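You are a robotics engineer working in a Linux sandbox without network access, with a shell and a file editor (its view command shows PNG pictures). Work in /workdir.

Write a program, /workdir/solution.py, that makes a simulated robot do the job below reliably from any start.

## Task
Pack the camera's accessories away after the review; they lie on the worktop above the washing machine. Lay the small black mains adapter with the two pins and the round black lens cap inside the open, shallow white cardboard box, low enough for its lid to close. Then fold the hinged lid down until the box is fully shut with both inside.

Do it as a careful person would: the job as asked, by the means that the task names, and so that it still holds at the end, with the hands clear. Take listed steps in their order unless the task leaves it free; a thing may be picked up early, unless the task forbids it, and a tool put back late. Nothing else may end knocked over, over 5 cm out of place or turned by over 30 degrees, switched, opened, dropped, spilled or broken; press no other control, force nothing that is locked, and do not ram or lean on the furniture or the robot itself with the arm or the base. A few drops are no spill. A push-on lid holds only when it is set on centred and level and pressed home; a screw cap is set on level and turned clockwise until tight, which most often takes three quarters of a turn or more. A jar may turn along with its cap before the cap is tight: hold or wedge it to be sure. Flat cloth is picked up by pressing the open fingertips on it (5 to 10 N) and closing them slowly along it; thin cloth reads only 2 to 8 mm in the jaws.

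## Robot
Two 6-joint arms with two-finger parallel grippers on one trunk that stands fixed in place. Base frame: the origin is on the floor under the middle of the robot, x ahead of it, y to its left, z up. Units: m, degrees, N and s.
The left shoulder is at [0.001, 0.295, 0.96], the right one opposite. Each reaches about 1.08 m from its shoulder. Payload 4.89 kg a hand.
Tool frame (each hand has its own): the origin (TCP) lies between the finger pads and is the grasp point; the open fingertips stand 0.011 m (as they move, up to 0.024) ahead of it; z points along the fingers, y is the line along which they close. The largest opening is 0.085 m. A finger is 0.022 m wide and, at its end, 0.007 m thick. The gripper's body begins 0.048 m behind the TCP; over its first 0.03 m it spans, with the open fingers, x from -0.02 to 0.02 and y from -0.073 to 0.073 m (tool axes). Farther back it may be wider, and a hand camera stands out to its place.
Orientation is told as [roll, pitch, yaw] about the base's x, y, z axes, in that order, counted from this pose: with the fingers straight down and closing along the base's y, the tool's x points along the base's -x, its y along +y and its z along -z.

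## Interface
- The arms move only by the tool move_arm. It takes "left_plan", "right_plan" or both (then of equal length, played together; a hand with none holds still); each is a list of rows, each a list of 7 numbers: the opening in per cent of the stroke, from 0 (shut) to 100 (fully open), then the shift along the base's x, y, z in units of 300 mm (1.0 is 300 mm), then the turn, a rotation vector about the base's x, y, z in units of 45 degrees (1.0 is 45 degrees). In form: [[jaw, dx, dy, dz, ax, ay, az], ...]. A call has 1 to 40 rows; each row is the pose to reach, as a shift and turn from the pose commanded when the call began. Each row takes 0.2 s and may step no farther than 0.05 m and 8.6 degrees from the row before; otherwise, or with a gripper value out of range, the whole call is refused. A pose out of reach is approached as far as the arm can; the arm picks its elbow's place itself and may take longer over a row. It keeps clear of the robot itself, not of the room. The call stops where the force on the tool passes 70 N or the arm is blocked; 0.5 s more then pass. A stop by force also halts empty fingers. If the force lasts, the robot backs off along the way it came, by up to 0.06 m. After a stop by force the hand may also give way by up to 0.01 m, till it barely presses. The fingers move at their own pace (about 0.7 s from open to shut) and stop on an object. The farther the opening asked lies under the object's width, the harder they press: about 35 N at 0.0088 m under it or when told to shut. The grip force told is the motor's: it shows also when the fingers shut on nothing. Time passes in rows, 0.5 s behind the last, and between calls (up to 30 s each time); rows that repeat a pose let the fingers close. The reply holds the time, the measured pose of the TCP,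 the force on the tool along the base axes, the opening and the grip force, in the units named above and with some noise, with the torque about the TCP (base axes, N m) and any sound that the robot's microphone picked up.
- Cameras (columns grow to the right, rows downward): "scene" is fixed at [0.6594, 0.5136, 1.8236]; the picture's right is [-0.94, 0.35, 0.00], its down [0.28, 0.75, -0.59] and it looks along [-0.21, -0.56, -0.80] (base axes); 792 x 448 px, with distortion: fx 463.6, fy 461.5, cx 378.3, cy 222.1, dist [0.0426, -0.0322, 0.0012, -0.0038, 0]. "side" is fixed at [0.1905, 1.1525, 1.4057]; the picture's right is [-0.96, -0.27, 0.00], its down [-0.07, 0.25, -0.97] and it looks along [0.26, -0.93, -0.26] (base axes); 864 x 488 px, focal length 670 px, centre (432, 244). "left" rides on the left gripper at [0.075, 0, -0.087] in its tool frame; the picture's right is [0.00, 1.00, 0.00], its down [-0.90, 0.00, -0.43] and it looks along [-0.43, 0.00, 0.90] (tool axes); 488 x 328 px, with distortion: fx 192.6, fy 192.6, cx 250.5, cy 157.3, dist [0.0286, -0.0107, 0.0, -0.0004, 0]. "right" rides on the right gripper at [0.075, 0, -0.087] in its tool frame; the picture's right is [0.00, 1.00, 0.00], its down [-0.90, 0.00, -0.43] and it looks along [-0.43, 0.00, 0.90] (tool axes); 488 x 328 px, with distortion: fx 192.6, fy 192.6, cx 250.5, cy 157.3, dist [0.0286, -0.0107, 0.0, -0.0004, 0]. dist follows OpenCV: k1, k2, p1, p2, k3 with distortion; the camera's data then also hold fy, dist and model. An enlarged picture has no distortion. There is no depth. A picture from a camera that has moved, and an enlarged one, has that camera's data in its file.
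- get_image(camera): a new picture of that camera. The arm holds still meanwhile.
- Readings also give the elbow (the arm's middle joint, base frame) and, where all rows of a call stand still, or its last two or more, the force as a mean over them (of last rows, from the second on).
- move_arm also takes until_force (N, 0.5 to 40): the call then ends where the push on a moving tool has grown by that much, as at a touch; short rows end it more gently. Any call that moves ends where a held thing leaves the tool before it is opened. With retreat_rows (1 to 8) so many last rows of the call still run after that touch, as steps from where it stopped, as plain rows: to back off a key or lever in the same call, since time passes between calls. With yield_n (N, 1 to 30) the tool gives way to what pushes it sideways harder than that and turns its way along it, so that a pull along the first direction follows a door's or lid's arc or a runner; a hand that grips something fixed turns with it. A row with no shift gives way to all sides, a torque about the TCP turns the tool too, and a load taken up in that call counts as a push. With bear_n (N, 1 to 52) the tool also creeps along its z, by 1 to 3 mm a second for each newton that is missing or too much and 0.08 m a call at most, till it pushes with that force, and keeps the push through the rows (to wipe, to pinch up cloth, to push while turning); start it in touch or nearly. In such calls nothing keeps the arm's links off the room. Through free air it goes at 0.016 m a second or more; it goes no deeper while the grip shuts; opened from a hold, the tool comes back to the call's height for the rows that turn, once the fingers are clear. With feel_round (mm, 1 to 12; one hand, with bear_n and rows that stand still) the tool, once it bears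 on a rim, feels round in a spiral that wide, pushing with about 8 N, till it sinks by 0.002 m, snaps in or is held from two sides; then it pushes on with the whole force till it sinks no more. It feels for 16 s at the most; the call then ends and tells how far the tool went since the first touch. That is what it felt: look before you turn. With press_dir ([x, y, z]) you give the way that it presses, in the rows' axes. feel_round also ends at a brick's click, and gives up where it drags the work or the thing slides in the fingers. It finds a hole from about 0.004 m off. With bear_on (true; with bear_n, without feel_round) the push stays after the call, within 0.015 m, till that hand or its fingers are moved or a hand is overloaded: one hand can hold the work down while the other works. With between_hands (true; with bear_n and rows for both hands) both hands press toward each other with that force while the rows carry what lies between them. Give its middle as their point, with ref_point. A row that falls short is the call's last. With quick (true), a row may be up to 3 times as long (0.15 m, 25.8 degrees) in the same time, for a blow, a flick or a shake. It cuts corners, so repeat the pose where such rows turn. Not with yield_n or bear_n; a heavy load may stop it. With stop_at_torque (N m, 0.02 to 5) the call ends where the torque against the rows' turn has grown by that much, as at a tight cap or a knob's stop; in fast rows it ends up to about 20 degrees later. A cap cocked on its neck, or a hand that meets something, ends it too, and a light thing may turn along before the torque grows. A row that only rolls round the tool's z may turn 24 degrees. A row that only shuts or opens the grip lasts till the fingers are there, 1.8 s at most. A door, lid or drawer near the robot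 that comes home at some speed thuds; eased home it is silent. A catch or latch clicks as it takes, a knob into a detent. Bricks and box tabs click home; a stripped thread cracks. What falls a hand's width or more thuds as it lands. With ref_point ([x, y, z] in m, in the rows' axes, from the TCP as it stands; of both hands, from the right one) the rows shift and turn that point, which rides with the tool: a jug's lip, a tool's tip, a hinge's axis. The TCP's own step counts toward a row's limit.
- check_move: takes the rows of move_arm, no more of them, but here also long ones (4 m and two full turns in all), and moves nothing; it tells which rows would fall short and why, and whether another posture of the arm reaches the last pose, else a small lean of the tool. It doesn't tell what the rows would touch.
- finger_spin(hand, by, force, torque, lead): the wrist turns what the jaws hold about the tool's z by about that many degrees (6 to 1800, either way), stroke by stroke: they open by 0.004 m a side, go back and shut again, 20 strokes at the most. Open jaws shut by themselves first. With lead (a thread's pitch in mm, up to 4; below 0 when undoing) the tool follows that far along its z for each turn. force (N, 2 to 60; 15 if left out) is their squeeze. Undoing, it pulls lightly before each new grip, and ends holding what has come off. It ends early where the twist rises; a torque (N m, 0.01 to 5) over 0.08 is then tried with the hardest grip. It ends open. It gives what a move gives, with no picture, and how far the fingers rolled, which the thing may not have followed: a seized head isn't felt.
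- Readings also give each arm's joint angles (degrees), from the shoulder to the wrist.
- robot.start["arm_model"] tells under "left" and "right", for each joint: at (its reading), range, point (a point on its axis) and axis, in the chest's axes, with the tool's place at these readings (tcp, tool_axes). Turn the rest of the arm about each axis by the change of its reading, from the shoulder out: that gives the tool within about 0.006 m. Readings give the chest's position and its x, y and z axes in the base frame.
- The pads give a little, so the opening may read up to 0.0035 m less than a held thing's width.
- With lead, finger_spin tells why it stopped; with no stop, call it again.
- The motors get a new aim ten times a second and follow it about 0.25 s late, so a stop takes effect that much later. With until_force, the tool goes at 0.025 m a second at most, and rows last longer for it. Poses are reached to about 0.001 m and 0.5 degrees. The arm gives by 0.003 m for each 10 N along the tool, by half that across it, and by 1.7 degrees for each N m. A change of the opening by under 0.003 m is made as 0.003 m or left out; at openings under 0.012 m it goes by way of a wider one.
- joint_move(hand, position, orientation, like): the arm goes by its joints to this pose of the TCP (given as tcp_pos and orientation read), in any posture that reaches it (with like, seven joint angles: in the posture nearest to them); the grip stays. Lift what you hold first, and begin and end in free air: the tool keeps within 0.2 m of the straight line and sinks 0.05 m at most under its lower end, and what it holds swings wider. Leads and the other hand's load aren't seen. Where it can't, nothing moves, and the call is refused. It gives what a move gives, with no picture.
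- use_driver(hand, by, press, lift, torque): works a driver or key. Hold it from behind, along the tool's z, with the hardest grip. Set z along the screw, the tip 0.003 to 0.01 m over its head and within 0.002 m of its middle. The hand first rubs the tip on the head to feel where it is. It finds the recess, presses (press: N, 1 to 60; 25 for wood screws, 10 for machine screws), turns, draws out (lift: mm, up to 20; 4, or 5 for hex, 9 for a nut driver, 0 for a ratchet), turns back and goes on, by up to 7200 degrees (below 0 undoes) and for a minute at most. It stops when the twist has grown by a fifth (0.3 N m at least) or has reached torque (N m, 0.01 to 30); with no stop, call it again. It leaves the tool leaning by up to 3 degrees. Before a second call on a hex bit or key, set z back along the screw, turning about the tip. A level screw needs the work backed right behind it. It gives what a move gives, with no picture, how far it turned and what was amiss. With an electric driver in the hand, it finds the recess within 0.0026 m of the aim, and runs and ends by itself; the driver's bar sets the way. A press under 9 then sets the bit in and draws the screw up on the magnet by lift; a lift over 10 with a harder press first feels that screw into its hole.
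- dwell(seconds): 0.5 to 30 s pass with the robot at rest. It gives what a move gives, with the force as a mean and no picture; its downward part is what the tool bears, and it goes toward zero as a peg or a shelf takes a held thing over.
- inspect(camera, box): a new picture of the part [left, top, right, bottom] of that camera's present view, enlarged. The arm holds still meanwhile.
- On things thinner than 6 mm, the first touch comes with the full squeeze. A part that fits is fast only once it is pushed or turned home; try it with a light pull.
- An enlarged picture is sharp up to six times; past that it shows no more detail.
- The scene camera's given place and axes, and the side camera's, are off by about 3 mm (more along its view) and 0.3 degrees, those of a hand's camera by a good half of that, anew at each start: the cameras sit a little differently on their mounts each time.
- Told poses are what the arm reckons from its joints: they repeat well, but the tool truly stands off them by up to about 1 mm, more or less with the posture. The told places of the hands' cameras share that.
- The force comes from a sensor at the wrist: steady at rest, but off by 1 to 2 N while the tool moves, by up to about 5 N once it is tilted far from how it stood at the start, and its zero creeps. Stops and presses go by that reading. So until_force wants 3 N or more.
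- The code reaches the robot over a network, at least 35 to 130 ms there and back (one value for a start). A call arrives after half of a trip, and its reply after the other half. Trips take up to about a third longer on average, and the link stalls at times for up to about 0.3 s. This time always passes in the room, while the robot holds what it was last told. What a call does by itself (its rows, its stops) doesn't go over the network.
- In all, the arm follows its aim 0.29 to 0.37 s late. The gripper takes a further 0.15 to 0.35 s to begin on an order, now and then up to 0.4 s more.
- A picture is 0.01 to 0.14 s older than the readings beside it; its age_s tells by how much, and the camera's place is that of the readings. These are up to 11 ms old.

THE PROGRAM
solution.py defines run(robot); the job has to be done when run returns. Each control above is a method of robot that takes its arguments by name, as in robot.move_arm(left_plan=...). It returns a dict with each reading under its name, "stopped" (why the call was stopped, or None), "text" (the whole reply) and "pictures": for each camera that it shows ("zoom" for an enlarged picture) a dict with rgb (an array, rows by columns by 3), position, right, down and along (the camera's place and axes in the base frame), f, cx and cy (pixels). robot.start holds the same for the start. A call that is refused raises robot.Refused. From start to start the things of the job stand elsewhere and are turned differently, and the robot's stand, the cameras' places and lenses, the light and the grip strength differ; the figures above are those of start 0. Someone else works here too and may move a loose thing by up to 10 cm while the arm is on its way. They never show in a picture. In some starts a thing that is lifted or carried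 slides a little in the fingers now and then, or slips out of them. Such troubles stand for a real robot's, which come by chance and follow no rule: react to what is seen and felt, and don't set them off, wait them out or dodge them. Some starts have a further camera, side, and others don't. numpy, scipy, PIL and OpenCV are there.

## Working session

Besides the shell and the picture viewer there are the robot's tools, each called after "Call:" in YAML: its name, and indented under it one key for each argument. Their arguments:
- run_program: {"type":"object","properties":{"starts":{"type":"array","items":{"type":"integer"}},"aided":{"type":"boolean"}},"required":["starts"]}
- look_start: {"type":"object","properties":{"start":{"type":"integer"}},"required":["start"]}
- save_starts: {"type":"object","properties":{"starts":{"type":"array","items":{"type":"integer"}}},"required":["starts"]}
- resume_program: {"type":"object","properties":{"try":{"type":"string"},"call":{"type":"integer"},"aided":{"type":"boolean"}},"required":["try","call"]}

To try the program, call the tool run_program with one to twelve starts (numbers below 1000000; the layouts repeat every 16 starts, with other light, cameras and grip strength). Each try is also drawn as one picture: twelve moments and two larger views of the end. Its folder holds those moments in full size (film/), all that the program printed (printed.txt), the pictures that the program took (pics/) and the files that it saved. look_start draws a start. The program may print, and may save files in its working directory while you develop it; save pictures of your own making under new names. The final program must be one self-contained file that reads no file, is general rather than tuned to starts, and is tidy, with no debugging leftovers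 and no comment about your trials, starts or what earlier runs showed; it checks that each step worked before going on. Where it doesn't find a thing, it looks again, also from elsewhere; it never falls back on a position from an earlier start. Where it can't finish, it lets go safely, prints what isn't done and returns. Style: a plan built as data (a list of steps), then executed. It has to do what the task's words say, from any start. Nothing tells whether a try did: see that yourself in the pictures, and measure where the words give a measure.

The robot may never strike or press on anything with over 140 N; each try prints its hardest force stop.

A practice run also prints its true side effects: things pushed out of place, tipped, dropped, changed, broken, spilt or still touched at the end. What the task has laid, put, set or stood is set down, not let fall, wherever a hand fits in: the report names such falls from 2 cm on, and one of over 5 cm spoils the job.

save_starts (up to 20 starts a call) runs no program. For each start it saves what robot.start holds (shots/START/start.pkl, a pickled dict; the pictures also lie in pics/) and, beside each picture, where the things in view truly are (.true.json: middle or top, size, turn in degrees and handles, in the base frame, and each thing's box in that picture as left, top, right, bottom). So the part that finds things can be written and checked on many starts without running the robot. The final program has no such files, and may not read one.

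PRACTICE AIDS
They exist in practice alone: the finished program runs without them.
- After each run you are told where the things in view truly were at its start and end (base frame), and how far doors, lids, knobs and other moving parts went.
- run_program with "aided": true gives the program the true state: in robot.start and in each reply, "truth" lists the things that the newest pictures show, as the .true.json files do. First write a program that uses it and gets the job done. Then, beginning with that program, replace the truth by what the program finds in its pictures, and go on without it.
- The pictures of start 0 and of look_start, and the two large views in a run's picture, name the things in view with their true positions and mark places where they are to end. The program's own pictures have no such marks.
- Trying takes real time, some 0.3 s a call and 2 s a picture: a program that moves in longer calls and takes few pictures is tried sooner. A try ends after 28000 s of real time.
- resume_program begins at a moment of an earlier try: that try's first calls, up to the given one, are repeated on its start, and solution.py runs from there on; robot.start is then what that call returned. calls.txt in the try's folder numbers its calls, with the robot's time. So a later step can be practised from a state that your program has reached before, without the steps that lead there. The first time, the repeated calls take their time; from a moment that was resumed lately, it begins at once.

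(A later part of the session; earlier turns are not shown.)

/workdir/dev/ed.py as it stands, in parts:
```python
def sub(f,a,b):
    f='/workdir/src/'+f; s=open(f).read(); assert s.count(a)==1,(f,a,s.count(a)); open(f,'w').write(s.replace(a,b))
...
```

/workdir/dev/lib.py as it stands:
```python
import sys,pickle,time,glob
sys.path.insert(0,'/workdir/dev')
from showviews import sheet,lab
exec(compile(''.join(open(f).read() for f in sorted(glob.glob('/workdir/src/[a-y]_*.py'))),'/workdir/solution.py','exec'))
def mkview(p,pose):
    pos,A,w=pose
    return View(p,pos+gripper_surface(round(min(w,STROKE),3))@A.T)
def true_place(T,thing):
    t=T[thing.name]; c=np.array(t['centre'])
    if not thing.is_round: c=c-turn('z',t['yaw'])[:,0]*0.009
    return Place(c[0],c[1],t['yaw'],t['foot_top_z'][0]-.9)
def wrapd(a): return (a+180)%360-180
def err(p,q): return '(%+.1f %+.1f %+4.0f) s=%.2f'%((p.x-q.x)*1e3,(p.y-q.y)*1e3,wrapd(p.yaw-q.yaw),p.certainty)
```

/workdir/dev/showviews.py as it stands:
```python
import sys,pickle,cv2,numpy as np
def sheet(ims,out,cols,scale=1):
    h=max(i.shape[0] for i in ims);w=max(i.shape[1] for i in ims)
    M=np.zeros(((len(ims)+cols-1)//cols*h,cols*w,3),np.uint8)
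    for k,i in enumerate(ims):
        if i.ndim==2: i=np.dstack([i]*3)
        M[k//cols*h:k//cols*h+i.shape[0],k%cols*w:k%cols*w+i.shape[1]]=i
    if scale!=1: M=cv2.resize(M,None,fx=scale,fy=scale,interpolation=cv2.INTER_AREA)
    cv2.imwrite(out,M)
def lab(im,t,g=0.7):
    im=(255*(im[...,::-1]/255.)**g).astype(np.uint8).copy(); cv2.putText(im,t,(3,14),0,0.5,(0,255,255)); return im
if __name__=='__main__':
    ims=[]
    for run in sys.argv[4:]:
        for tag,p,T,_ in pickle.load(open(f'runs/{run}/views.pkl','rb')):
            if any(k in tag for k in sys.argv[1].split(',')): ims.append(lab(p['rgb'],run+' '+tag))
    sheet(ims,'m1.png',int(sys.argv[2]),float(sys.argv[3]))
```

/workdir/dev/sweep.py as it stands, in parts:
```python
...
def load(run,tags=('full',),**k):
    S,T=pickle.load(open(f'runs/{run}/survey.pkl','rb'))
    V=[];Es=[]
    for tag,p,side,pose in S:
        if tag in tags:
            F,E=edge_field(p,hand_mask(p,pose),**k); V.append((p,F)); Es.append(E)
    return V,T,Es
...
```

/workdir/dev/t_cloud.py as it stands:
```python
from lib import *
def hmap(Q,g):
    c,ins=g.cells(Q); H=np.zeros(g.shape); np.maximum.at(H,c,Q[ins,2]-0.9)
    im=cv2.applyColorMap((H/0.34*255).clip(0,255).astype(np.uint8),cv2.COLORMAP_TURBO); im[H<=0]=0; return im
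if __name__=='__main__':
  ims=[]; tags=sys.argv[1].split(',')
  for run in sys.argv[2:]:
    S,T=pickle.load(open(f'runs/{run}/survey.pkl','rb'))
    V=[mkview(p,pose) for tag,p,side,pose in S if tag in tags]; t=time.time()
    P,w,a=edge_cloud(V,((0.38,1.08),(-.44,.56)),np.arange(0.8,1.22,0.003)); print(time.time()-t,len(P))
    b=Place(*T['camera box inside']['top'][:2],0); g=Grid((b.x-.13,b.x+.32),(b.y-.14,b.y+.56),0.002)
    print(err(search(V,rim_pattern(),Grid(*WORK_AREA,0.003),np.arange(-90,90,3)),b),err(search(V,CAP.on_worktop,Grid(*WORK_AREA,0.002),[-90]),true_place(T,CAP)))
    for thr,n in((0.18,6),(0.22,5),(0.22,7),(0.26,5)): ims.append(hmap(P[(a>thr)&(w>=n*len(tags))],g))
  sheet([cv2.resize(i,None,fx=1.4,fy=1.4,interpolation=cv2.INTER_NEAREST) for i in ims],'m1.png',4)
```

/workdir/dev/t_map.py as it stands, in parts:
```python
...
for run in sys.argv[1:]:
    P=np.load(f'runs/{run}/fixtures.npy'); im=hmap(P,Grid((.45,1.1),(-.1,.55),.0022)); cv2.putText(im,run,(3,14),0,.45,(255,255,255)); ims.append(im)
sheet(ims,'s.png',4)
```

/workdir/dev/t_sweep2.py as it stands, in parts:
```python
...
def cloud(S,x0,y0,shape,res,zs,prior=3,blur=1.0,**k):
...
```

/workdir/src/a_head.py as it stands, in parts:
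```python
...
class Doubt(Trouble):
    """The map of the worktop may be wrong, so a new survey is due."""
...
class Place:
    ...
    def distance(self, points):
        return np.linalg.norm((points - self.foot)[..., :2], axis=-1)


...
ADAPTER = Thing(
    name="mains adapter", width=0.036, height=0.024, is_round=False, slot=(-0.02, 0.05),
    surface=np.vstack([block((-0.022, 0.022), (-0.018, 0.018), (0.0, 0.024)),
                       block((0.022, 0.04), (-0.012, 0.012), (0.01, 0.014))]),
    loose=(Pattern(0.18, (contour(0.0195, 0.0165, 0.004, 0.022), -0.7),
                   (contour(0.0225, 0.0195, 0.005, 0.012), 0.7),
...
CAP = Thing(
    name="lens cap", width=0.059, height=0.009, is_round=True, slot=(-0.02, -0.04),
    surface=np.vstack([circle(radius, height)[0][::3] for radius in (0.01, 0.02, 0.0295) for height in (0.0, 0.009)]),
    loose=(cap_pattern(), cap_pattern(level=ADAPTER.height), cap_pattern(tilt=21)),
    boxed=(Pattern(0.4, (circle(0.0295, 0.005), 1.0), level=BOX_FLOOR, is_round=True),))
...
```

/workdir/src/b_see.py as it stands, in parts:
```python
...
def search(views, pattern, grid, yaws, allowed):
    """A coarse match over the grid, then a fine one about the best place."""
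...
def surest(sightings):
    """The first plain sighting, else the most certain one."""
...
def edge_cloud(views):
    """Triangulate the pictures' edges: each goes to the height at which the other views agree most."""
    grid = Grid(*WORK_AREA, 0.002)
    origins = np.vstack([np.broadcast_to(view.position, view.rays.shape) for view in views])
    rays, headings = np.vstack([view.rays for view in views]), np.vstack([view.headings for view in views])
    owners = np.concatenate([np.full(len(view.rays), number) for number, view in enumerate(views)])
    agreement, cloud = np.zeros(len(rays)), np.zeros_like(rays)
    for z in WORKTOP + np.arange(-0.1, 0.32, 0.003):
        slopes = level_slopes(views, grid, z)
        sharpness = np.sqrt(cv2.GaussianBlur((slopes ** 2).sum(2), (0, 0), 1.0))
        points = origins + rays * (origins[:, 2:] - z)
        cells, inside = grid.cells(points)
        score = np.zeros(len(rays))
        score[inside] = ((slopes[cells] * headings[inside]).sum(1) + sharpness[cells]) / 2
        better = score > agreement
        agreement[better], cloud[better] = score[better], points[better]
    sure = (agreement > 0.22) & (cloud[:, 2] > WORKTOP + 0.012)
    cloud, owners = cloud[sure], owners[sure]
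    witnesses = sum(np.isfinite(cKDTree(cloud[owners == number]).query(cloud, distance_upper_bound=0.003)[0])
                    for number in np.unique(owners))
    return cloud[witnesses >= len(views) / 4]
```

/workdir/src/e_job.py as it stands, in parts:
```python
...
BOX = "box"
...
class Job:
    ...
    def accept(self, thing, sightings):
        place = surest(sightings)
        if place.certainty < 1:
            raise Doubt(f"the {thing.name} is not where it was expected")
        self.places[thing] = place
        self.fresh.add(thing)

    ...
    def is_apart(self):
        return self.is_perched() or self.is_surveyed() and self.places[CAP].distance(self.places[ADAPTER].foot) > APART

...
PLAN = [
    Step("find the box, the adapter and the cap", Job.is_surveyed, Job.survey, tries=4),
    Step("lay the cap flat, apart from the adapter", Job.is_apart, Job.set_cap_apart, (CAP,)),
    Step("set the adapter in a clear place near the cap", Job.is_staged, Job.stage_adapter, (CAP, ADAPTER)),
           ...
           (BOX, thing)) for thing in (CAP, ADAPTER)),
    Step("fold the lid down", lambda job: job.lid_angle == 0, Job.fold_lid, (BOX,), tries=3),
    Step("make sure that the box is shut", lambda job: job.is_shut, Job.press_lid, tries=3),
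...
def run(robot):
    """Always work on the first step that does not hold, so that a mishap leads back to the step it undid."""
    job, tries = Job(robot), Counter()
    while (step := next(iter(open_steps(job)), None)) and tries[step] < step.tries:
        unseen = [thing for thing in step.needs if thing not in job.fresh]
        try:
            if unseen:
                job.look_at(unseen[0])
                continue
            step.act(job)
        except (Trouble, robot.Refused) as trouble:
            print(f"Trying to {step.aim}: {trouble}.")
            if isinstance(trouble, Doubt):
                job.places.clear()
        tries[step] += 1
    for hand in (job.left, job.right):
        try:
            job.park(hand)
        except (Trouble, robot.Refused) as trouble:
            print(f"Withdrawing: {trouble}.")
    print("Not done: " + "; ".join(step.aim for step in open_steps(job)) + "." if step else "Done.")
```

View /workdir/s.png

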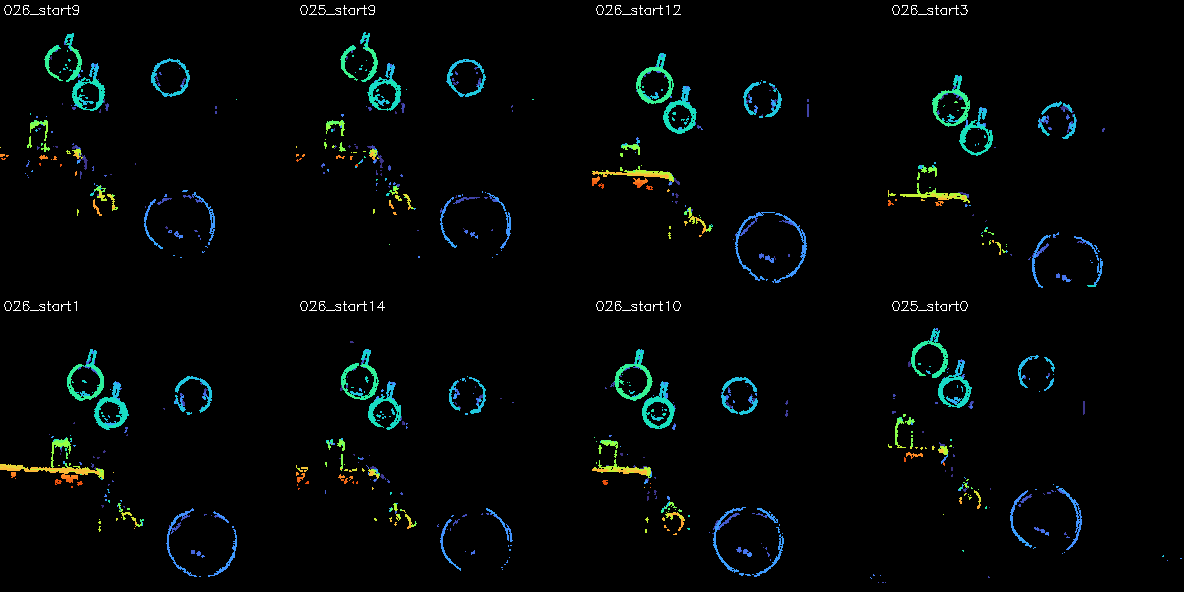

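```bash
cd /workdir && cat > dev/t_speck.py <<'E'
from lib import *
from t_cloud import hmap
import re
ims=[]; tot=Counter()
for f in sorted(glob.glob('runs/02[0356]*/fixtures.npy')+glob.glob('runs/019*/fixtures.npy')):
    P=np.load(f); m=re.search(r'BOX \((\S+) (\S+)',open(f.replace('fixtures.npy','log.txt')).read()); P=P-[float(m[1])-.6,float(m[2])+.21,0]
    n=np.array([len(a) for a in cKDTree(P[:,:2]).query_ball_point(P[:,:2],.015)])
    real=(np.hypot(P[:,0]-.62,P[:,1]-.225)<.05)|(np.hypot(P[:,0]-.657,P[:,1]-.044)<.045)|(np.hypot(P[:,0]-.589,P[:,1]+.011)<.05)|(np.hypot(P[:,0]-.607,P[:,1]-.056)<.022)|(np.hypot(P[:,0]-.535,P[:,1]-.0)<.022)|(np.hypot(P[:,0]-.9,P[:,1]-.078)<.045)|(np.hypot(P[:,0]-.94,P[:,1]-.245)<.09)|((P[:,0]>.7)&(P[:,1]<.035))
    zone=(P[:,0]>.5)&(P[:,0]<.9)&(P[:,1]>0)&(P[:,1]<.3)&~real
    bottle=np.hypot(P[:,0]-.9,P[:,1]-.078)<.045
    print(f[5:17],len(P),'ghosts',zone.sum(),sorted(set(n[zone]))[:8],'| lost real',(real&(n<8)).sum(),'bottle',bottle.sum(),(bottle&(n>=8)).sum())
E
python dev/t_speck.py | sed 's/np.int64//g; s/[()]//g' | cut -c1-120
```

```text
019_start101 26790 ghosts 489 [3, 6, 9, 32, 33, 34, 35, 39] | lost real 36 bottle 720 714
019_start103 33242 ghosts 282 [3, 4, 6, 8, 11, 12, 13, 14] | lost real 14 bottle 1192 1192
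019_start104 30708 ghosts 367 [3, 4, 20, 30, 33, 34, 35, 36] | lost real 13 bottle 654 654
019_start105 29329 ghosts 420 [8, 9, 10, 14, 16, 20, 21, 22] | lost real 21 bottle 1030 1030
019_start106 36431 ghosts 331 [2, 15, 16, 17, 21, 23, 32, 53] | lost real 1 bottle 1260 1260
019_start107 27569 ghosts 177 [1, 3, 12, 14, 17, 21, 27, 46] | lost real 36 bottle 653 648
019_start108 25786 ghosts 195 [31, 34, 35, 36, 39, 40, 45, 46] | lost real 13 bottle 473 473
019_start109 26121 ghosts 495 [9, 11, 12, 14, 16, 19, 23, 24] | lost real 6 bottle 1196 1196
020_start105 28645 ghosts 390 [22, 26, 27, 28, 29, 30, 31, 33] | lost real 19 bottle 980 980
020_start110 22240 ghosts 226 [33, 51, 60, 61, 63, 65, 68, 70] | lost real 11 bottle 527 527
020_start111 22986 ghosts 132 [9, 13, 15, 20, 39, 41, 118, 127] | lost real 11 bottle 1046 1046
020_start112 23950 ghosts 489 [6, 11, 16, 17, 18, 19, 21, 23] | lost real 10 bottle 652 647
020_start113 35708 ghosts 142 [11, 13, 14, 17, 19, 20, 25, 28] | lost real 21 bottle 481 481
020_start114 33085 ghosts 484 [4, 5, 7, 8, 9, 10, 11, 12] | lost real 24 bottle 1469 1468
020_start115 34836 ghosts 107 [5, 7, 8, 9, 10, 12, 13, 14] | lost real 4 bottle 715 715
020_start116 22881 ghosts 551 [13, 15, 17, 18, 20, 21, 22, 23] | lost real 8 bottle 619 619
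023_start113 36554 ghosts 142 [5, 50, 51, 53, 65, 67, 69, 70] | lost real 17 bottle 454 454
023_start114 33472 ghosts 482 [6, 7, 8, 16, 18, 21, 47, 48] | lost real 49 bottle 1455 1455
023_start117 36777 ghosts 519 [5, 6, 12, 27, 52, 56, 62, 66] | lost real 16 bottle 1250 1250
023_start120 25964 ghosts 528 [15, 16, 18, 19, 20, 24, 25, 26] | lost real 26 bottle 734 734
025_start0/f 21928 ghosts 269 [2, 11, 13, 14, 18, 24, 25, 26] | lost real 10 bottle 584 584
025_start13/ 32244 ghosts 271 [2, 16, 18, 21, 28, 30, 32, 36] | lost real 9 bottle 611 611
025_start14/ 25855 ghosts 268 [2, 13, 17, 20, 21, 27, 28, 29] | lost real 3 bottle 669 669
025_start3/f 24365 ghosts 93 [54, 59, 61, 62, 63, 64, 65, 66] | lost real 5 bottle 206 206
025_start7/f 23477 ghosts 340 [3, 4, 8, 25, 27, 34, 37, 39] | lost real 7 bottle 1379 1379
025_start9/f 25726 ghosts 503 [17, 21, 41, 42, 43, 44, 45, 46] | lost real 17 bottle 708 708
026_start1/f 35846 ghosts 141 [2, 7, 19, 26, 29, 32, 35, 36] | lost real 0 bottle 573 573
026_start10/ 34814 ghosts 215 [34, 37, 40, 41, 43, 44, 45, 46] | lost real 9 bottle 930 930
026_start12/ 36487 ghosts 148 [23, 25, 26, 31, 32, 34, 39, 40] | lost real 16 bottle 894 894
026_start14/ 25419 ghosts 165 [2, 11, 26, 30, 32, 36, 37, 39] | lost real 10 bottle 719 719
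026_start3/f 24647 ghosts 28 [4, 8, 11, 52, 53, 54, 57] | lost real 21 bottle 240 240
026_start9/f 25736 ghosts 408 [6, 18, 27, 28, 30, 33, 35, 37] | lost real 25 bottle 933 933
```

```bash
cd /workdir && cat > /tmp/e4.py <<'E'
from ed import *
A,B,Cc,D,Ee=('a_head.py','b_see.py','c_plan.py','d_hand.py','e_job.py')
sub(B,'''    return cloud[witnesses >= len(views) / 4]
''','''    cloud = cloud[witnesses >= len(views) / 4]
    return cloud[cKDTree(cloud).query(cloud, k=8)[0][:, -1] < 0.015]
''')
sub(Ee,'''        place = surest(sightings)
        if place.certainty < 1:
            raise Doubt(f"the {thing.name} is not where it was expected")
''','''        place, last = surest(sightings), self.places[thing]
        if thing is ADAPTER and not self.is_apart() and (place.certainty < 1 or last.distance(place.foot) < 0.01):
            place = last  # the cap may be hiding part of it
        elif place.certainty < 1:
            raise Doubt(f"the {thing.name} is not where it was expected")
''')
sub(Ee,'Job.set_cap_apart, (CAP,))','Job.set_cap_apart, (CAP, ADAPTER))')
sub(Ee,'''            if isinstance(trouble, Doubt):
''','''            if isinstance(trouble, Doubt) or step.needs and tries[step] % 3 == 2:
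''')
sub(Ee,'Job.survey, tries=4','Job.survey, tries=5')
sub(Ee,'(BOX,), tries=3)','(BOX,), tries=4)')
E
PYTHONPATH=dev python /tmp/e4.py; ./mk.sh; cat src/e_job.py
```

```text
1215 solution.py

# ---------------------------------------------------------------- the job

BOX = "box"
SURVEY_LANES = {"right": (-0.04, -0.19, -0.34), "left": (0.42, 0.27, 0.12)}
SURVEY_STATIONS = ((0.38, 1.32, 5), (0.48, 1.30, 0), (0.58, 1.30, 0),
                   (0.58, 1.38, 25), (0.52, 1.27, 35), (0.44, 1.40, 25))  # the camera's x and z, and the lean
SURVEY_PART = (0.195, 0.015, 0.83, 0.65)
PARKING = {"left": (0.40, 0.42, 1.32), "right": (0.40, -0.42, 1.32)}
CLOSE_STANDPOINTS = ((-0.13, -0.07), (-0.02, 0.0), (-0.13, 0.07))  # the camera, from the place looked at
CRAMPED = 4.0  # the toll of a grip from which on a thing is first dragged clear
APART = 0.068  # from this distance on, the cap cannot be leaning on the adapter
FIT_PERCH = 3.0  # the highest cost at which the adapter's place will do for resting the cap on it
SEARCH_RADII = (0.02, 0.11)  # how far from its last place a thing is looked for, first and then


class Job:
    """What is known of the worktop, and the actions that change it."""

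    def __init__(self, robot):
        readings = dict(robot.start)
        self.left, self.right = Hand(robot, "left", readings), Hand(robot, "right", readings)
        self.fixtures = np.zeros((0, 3))
        self.room = self.box = self.lid_angle = None
        self.lane_shifts = cycle((0.0, 0.05, -0.05))  # each survey looks from other places than the last
        self.places = {}
        self.stage = Place(0.0, 0.0, 0.0)  # where the adapter was set to bear the cap
        self.fresh = set()  # what has been seen since a hand last touched anything
        self.is_shut = False

    # -- moving about

    def travel(self, hand, goal):
        hand.move(self.room.free_way(hand.pose, goal, hand.side) if self.room else [goal])

    def park(self, hand):
        goal = hand.viewpoint(PARKING[hand.side], 5)
        if np.linalg.norm((hand.pose - goal)[:3]) > 0.01:
            hand.aimed_opening = STROKE
            self.travel(hand, goal)

    def make_room_for(self, hand):
        self.park(self.right if hand is self.left else self.left)

    def obstacles(self, things=()):
        return np.vstack([self.fixtures, self.box.to_base(box_surface(self.lid_angle)),
                          *(self.places[thing].to_base(thing.surface) for thing in things)])

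    # -- looking

    def survey(self):
        """Map the worktop with both hand cameras and find the box, the cap and the adapter."""
        views, shift = [], next(self.lane_shifts)
        for hand in (self.right, self.left):
            self.make_room_for(hand)
            hand.aimed_opening = STROKE
            for lane, y in enumerate(SURVEY_LANES[hand.side]):
                for x, z, lean in SURVEY_STATIONS[::-1 if lane % 2 else 1]:
                    self.travel(hand, within_reach(hand.viewpoint((x, y + shift, z), lean), hand.side))
                    views.append(hand.view(SURVEY_PART))

        grid = Grid(*WORK_AREA, 0.002)
        box = search(views, rim_pattern(), grid, np.arange(-44, 45, 2), True)
        if box.certainty < 0.5:
            raise Trouble("the box is not to be seen")
        self.box, self.lid_angle = box, measure_lid(views, box)
        cloud = edge_cloud(views)
        on_box = cKDTree(box.to_base(box_surface(self.lid_angle))).query(cloud)[0] < 0.012
        self.fixtures = cloud[~on_box & ~within_box(box, cloud, 0.008)]
        self.fresh.clear()
        self.places[CAP] = cap = self.best_place(CAP, views, grid)
        is_hidden = cap.level > OVERHANG
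        self.places[ADAPTER] = Place(cap.x, cap.y, 0.0) if is_hidden else self.best_place(ADAPTER, views, grid)
        apart = np.min([place.distance(self.fixtures) for place in self.places.values()], 0) > 0.05
        self.fixtures = self.fixtures[apart | (self.fixtures[:, 2] > WORKTOP + 0.045)]
        self.room = Room(self.obstacles())

    def best_place(self, thing, views, grid, allowed=True):
        """Where the views show a thing best: loose on the worktop or in the box."""
        feet = grid.points()
        tall = self.fixtures[self.fixtures[:, 2] > WORKTOP + 0.05, :2]
        allowed = allowed & (cKDTree(tall).query(feet[..., :2], distance_upper_bound=0.02)[0] > thing.width / 2)
        if thing is ADAPTER:
            allowed = allowed & (self.places[CAP].distance(feet) > 0.03)
        choices = ((thing.boxed, within_box(self.box, feet, -thing.width / 2)),
                   (thing.loose, ~within_box(self.box, feet, 0.01)))
        return surest(search(views, pattern, grid, pattern.yaws, allowed & part)
                      for patterns, part in choices for pattern in patterns)

    def best_place_near(self, thing, views, radius):
        last = self.places[thing]
        grid = Grid.around(last, radius + 0.06, 0.0015)
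        return self.best_place(thing, views, grid, last.distance(grid.points()) < radius)

    def close_views(self, hand, place, height, region):
        """Pictures of a region from three standpoints about this high above a place."""
        self.make_room_for(hand)
        hand.aimed_opening = STROKE
        views = []
        for standpoint in CLOSE_STANDPOINTS:
            cameras = [place.foot + [*standpoint, height] + [-back, 0, rise]
                       for back, rise in product((0.0, 0.04, 0.08, 0.16), (0.0, 0.05))]
            poses = [within_reach(hand.viewpoint(camera, 0), hand.side) for camera in cameras]
            self.travel(hand, max(poses, key=lambda pose: min(self.room.clearance(gripper_at(pose, STROKE)), 0.035)))
            views.append(hand.view(hand.frame(region)))
        return views

    def look_at_box(self):
        """Find the box anew, and whatever has been laid into it."""
        region = self.box.to_base(block((-0.13, 0.13), (-0.14, 0.14), (0.0, 0.22), 1.0))
        views = self.close_views(self.right, self.box, 0.4, region)
        grid = Grid.around(self.box, 0.28, 0.002)
        box = search(views, rim_pattern(), grid, self.box.yaw + np.arange(-30, 31, 2),
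                     self.box.distance(grid.points()) < SEARCH_RADII[-1])
        if box.certainty < 1:
            raise Doubt("the box is not where it was")
        packed = [thing for thing in (CAP, ADAPTER) if self.is_packed(thing)]
        self.box, self.lid_angle = box, measure_lid(views, box)
        self.room = Room(self.obstacles())
        self.fresh.add(BOX)
        for thing in packed:
            self.accept(thing, (self.best_place_near(thing, views, radius) for radius in SEARCH_RADII))

    def look_at(self, thing):
        """Find a thing at close range: first where it should be, then round about."""
        if thing is BOX or self.is_packed(thing):
            self.look_at_box()
            return
        last = self.places[thing]

        def sightings():
            for radius in SEARCH_RADII:
                span = (-radius - 0.06, radius + 0.06)
                views = self.close_views(self.left, last, 0.34, last.foot + block(span, span, (0.0, 0.0), 1.0))
                yield self.best_place_near(thing, views, radius)

        self.accept(thing, sightings())

    def accept(self, thing, sightings):
        place, last = surest(sightings), self.places[thing]
        if thing is ADAPTER and not self.is_apart() and (place.certainty < 1 or last.distance(place.foot) < 0.01):
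            place = last  # the cap may be hiding part of it
        elif place.certainty < 1:
            raise Doubt(f"the {thing.name} is not where it was expected")
        self.places[thing] = place
        self.fresh.add(thing)

    # -- what holds

    def is_surveyed(self):
        return len(self.places) == 2

    def is_packed(self, thing):
        return thing in self.places and bool(within_box(self.box, self.places[thing].foot))

    def is_perched(self):
        return self.is_packed(CAP) or CAP in self.places and self.places[CAP].level > OVERHANG

    def is_apart(self):
        return self.is_perched() or self.is_surveyed() and self.places[CAP].distance(self.places[ADAPTER].foot) > APART

    def is_staged(self):
        return self.is_perched() or self.is_surveyed() and self.stage.distance(self.places[ADAPTER].foot) < 0.02

    # -- carrying

    def planner(self, thing):
        """A planner over the part of the worktop between the box, the cap and the adapter."""
        corners = self.box.to_base(block(*zip(-BOX_HALF, BOX_HALF), (0.0, 0.0), 1.0))
        feet = np.vstack([corners, *(place.foot for place in self.places.values())])[:, :2]
        front = corners[:, 0].min()
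        room = Room(self.obstacles([other for other in self.places if other is not thing]))
        return Planner(room, self.places[thing], (front + 0.02, feet[:, 1].min()), feet.max(0) + [0.09, 0.02], front)

    def is_cramped(self, thing):
        return self.places[thing].level < OVERHANG and self.planner(thing).grips(thing)[0].tolls.min() > CRAMPED

    def drag(self, thing):
        """Slide a thing out of a nook by pressing the shut fingertips on its top."""
        hand, route = self.left, self.planner(thing).drag(thing)
        first, last = (raised(pose, -TIP_GAP) for pose in route.way)
        self.make_room_for(hand)
        self.fresh.clear()
        hand.aimed_opening = 0.0
        self.travel(hand, raised(first, LEVELS[-1] - thing.height))
        try:
            early = hand.lower([raised(first, 0.04), first])
            if abs(early) > 0.005:
                raise Trouble(f"the fingers did not come down on the {thing.name}")
            hand.follow([raised(last, early)], 0.004, bear_n=4, press_dir=[0, 0, -1])
            self.places[thing] = route.end
        finally:
            self.lift_clear()
        self.look_at(thing)

    def perch_cost(self, planner, yaw):
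        """How ill each place suits the adapter, turned by this yaw, as a rest for the cap."""
        hand = planner.access(CAP, ADAPTER.height, ADAPTER.height, yaw)
        rest = crowding(planner.clearances(CAP.surface * [1.4, 1.4, 1]))
        return 0.4 * (hand + rest) + planner.exposure - 1 + (self.places[CAP].distance(planner.feet) / 0.11) ** 3

    def set_cap_apart(self):
        planner = self.planner(CAP)
        end_cost = np.where(self.places[ADAPTER].distance(planner.feet) > APART + 0.02,
                            0.4 * crowding(planner.clearances(CAP.surface)) + planner.exposure, np.inf)
        self.carry(planner.route(planner.grips(CAP), 0.0, lambda yaw: end_cost, 0.2))

    def stage_adapter(self):
        if self.is_cramped(ADAPTER):
            self.drag(ADAPTER)
            return
        planner = self.planner(ADAPTER)
        if self.perch_cost(planner, self.places[ADAPTER].yaw)[tuple(planner.origin)] > FIT_PERCH:
            self.carry(planner.route(planner.grips(ADAPTER), 0.0, partial(self.perch_cost, planner)))
        self.stage = self.places[ADAPTER]

    def perch_cap(self):
        if self.is_cramped(CAP):
            self.drag(CAP)
            return
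        planner = self.planner(CAP)
        rest = replace(self.places[ADAPTER], level=ADAPTER.height)
        distance = rest.distance(planner.feet)
        end_cost = np.where(distance == distance.min(), 0, np.inf)
        self.carry(replace(planner.route(planner.grips(CAP), rest.level, lambda yaw: end_cost, 0.2), end=rest))

    def pack(self, thing):
        if self.is_cramped(thing):
            self.drag(thing)
            return
        planner = self.planner(thing)
        own = self.box.to_own(planner.feet)[..., :2]

        def end_cost(yaw):
            outline = (thing.surface @ turn("z", yaw - self.box.yaw).T)[:, :2]
            margin = np.minimum(BOX_HALF - own - outline.max(0), BOX_HALF + own + outline.min(0)).min(-1) - BOX_WALL
            beside = planner.clearances(thing.surface @ turn("z", yaw).T + UP * BOX_FLOOR)
            cost = 0.3 * crowding(beside) + (np.linalg.norm(own - thing.slot, axis=-1) / 0.03) ** 2
            return np.where((margin > 0.008) & (beside > LEAST_CLEARANCE), cost, np.inf)

        self.carry(planner.route(planner.grips(thing), BOX_FLOOR, end_cost))

    def carry(self, route):
        """Pick a thing up, carry it along a route, set it down and see where it lies."""
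        thing = route.grip.thing
        self.make_room_for(self.left)
        self.fresh.clear()
        is_down = False
        try:
            self.pick_up(route)
            is_down = self.deliver(route)
            if not is_down:
                is_down = self.deliver(route.back_from(self.left.pose))
                raise Trouble(f"the {thing.name} met something on its way")
        finally:
            self.let_go(route.grip, is_down)
        self.look_at(thing)
        if route.end.distance(self.places[thing].foot) > 0.02:
            raise Trouble(f"the {thing.name} is not where it was set down")

    def pick_up(self, route):
        """Feel for the ground beside the thing, so that the fingertips take it at the right height."""
        hand, grip, pose, level = self.left, route.grip, route.first_pose, route.start.level
        hand.aimed_opening = opening = grip.width + JAW_PLAY
        self.travel(hand, raised(pose, LEVELS[-1] - level))
        growth = (tip_length(grip.width) - tip_length(opening)) * -tool_axes(pose)[2, 2]
        spare = TIP_GAP + growth + (level - grip.overhang if grip.overhang else 0.0)
        early = hand.lower([raised(pose, LEVELS[2] - level), raised(pose, -spare)], 0.008)
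        if early > 0.005:
            raise Trouble(f"the fingers met something on their way to the {grip.thing.name}")
        hand.move([raised(pose, early if early > -0.005 else 0.0)])
        hand.set_opening(0.0)
        if not hand.holds(grip):
            raise Trouble(f"the fingers did not close on the {grip.thing.name}")
        if hand.follow(route.way[:1]) or not hand.holds(grip):
            raise Trouble(f"the {grip.thing.name} did not come up with the fingers")

    def deliver(self, route):
        """Bring the held thing to rest at the route's end; returns whether nothing was in the way."""
        hand, thing = self.left, route.grip.thing
        arrived = not hand.follow(route.way)
        if arrived:
            arrived = hand.lower([route.last_pose], 0.014, route.end.level + 0.006) < 0.022
        if not hand.holds(route.grip):
            self.places[thing] = replace(route.start, x=hand.pose[0], y=hand.pose[1], level=0.0)
            raise Trouble(f"the {thing.name} slipped out of the fingers")
        self.places[thing] = route.end
        return arrived

    def let_go(self, grip, is_down):
        """Open the fingers, though only once what they hold has ground under it, and lift them clear."""
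        hand = self.left
        if hand.holds(grip) and not is_down:
            hand.lower([raised(hand.pose, WORKTOP + 0.02 - hand.pose[2])])
        if hand.aimed_opening == 0:
            hand.set_opening(min(max(hand.opening, grip.width) + JAW_PLAY, STROKE))
        self.lift_clear()

    def lift_clear(self):
        hand = self.left
        height = max(WORKTOP + LEVELS[2] + 0.02 - hand.pose[2], 0.0)
        hand.follow([raised(hand.pose, height), within_reach(raised(hand.pose, height + 0.08), "left")], 0.025)

    # -- the lid

    def lid_pose(self, angle, lean, depth, offset, opening):
        """The right hand astride the lid's edge, which lies this deep between the fingers."""
        pose = np.r_[0, 0, 0, -lean, 0, 90 + self.box.yaw]
        _, across, along = tool_axes(pose).T
        pose[:3] = self.box.to_base(lid_edge(angle)) + along * (depth - tip_length(opening)) - across * offset
        return pose

    def fold_lid(self):
        """Lead the lid down between loosely parted fingers, so that it neither falls nor drags the box."""
        hand, gap = self.right, 0.03
        self.make_room_for(hand)
        self.fresh.clear()
        hand.aimed_opening = 0.045
        above, astride = (self.lid_pose(self.lid_angle, 15, depth, -0.004, 0.045) for depth in (-0.035, 0.02))
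        self.travel(hand, above)
        if hand.follow([astride], until_force=5):
            hand.move([above])
            raise Trouble("the fingers met the lid's edge")
        hand.aimed_opening = gap
        arc = [self.lid_pose(angle, np.interp(angle, [8, 75], [55, 15]), np.interp(angle, [6, 30], [0.011, 0.018]),
                             np.interp(angle, [30, 75], [gap / 2, 0]), gap)
               for angle in np.linspace(self.lid_angle - 4, 6, 22)]
        drawing_out = [self.lid_pose(angle, 55, depth, gap / 2, gap)
                       for angle, depth in ((4, 0.008), (2.5, 0.005), (1, 0.002), (0, -0.002), (0, -0.008))]
        self.lid_angle = 0.0
        try:
            hand.move(arc)
            hand.move(drawing_out, 0.001)
        finally:
            clear = hand.pose - np.r_[tool_axes(hand.pose) @ [0.0, 0.012, 0.032], 0, 0, 0]
            hand.move([clear, raised(clear, 0.06)])

    def press_lid(self):
        """Touch the lid near its free edge: it is shut if it is felt at the height of the rim."""
        hand = self.right
        top = self.box.to_base([0.02 - BOX_HALF[0], 0.0, SHUT_HEIGHT + tip_length(hand.aimed_opening)])
        touch = np.r_[top, 0, 0, 90 + self.box.yaw]
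        hand.move([raised(touch, 0.07)])
        early = hand.lower([touch], 0.012, 0.008)
        hand.move([raised(touch, 0.07)])
        if early < -0.005:
            self.look_at_box()
            raise Trouble("the lid has not come down")
        if early > 0.004:
            raise Trouble("the lid does not lie flat on the box")
        self.is_shut = True


# ---------------------------------------------------------------- the plan

@dataclass(frozen=True)
class Step:
    aim: str
    is_done: Callable
    act: Callable
    needs: tuple = ()  # what must have been seen since a hand last touched anything
    tries: int = 8


PLAN = [
    Step("find the box, the adapter and the cap", Job.is_surveyed, Job.survey, tries=5),
    Step("lay the cap flat, apart from the adapter", Job.is_apart, Job.set_cap_apart, (CAP, ADAPTER)),
    Step("set the adapter in a clear place near the cap", Job.is_staged, Job.stage_adapter, (CAP, ADAPTER)),
    Step("rest the cap on the adapter for a deep grip", Job.is_perched, Job.perch_cap, (CAP, ADAPTER)),
    *(Step(f"lay the {thing.name} in the box", partial(Job.is_packed, thing=thing), partial(Job.pack, thing=thing),
           (BOX, thing)) for thing in (CAP, ADAPTER)),
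    Step("fold the lid down", lambda job: job.lid_angle == 0, Job.fold_lid, (BOX,), tries=4),
    Step("make sure that the box is shut", lambda job: job.is_shut, Job.press_lid, tries=3),
]


def open_steps(job):
    return [step for step in PLAN if not step.is_done(job)]


def run(robot):
    """Always work on the first step that does not hold, so that a mishap leads back to the step it undid."""
    job, tries = Job(robot), Counter()
    while (step := next(iter(open_steps(job)), None)) and tries[step] < step.tries:
        unseen = [thing for thing in step.needs if thing not in job.fresh]
        try:
            if unseen:
                job.look_at(unseen[0])
                continue
            step.act(job)
        except (Trouble, robot.Refused) as trouble:
            print(f"Trying to {step.aim}: {trouble}.")
            if isinstance(trouble, Doubt) or step.needs and tries[step] % 3 == 2:
                job.places.clear()
        tries[step] += 1
    for hand in (job.left, job.right):
        try:
            job.park(hand)
        except (Trouble, robot.Refused) as trouble:
            print(f"Withdrawing: {trouble}.")
    print("Not done: " + "; ".join(step.aim for step in open_steps(job)) + "." if step else "Done.")
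```

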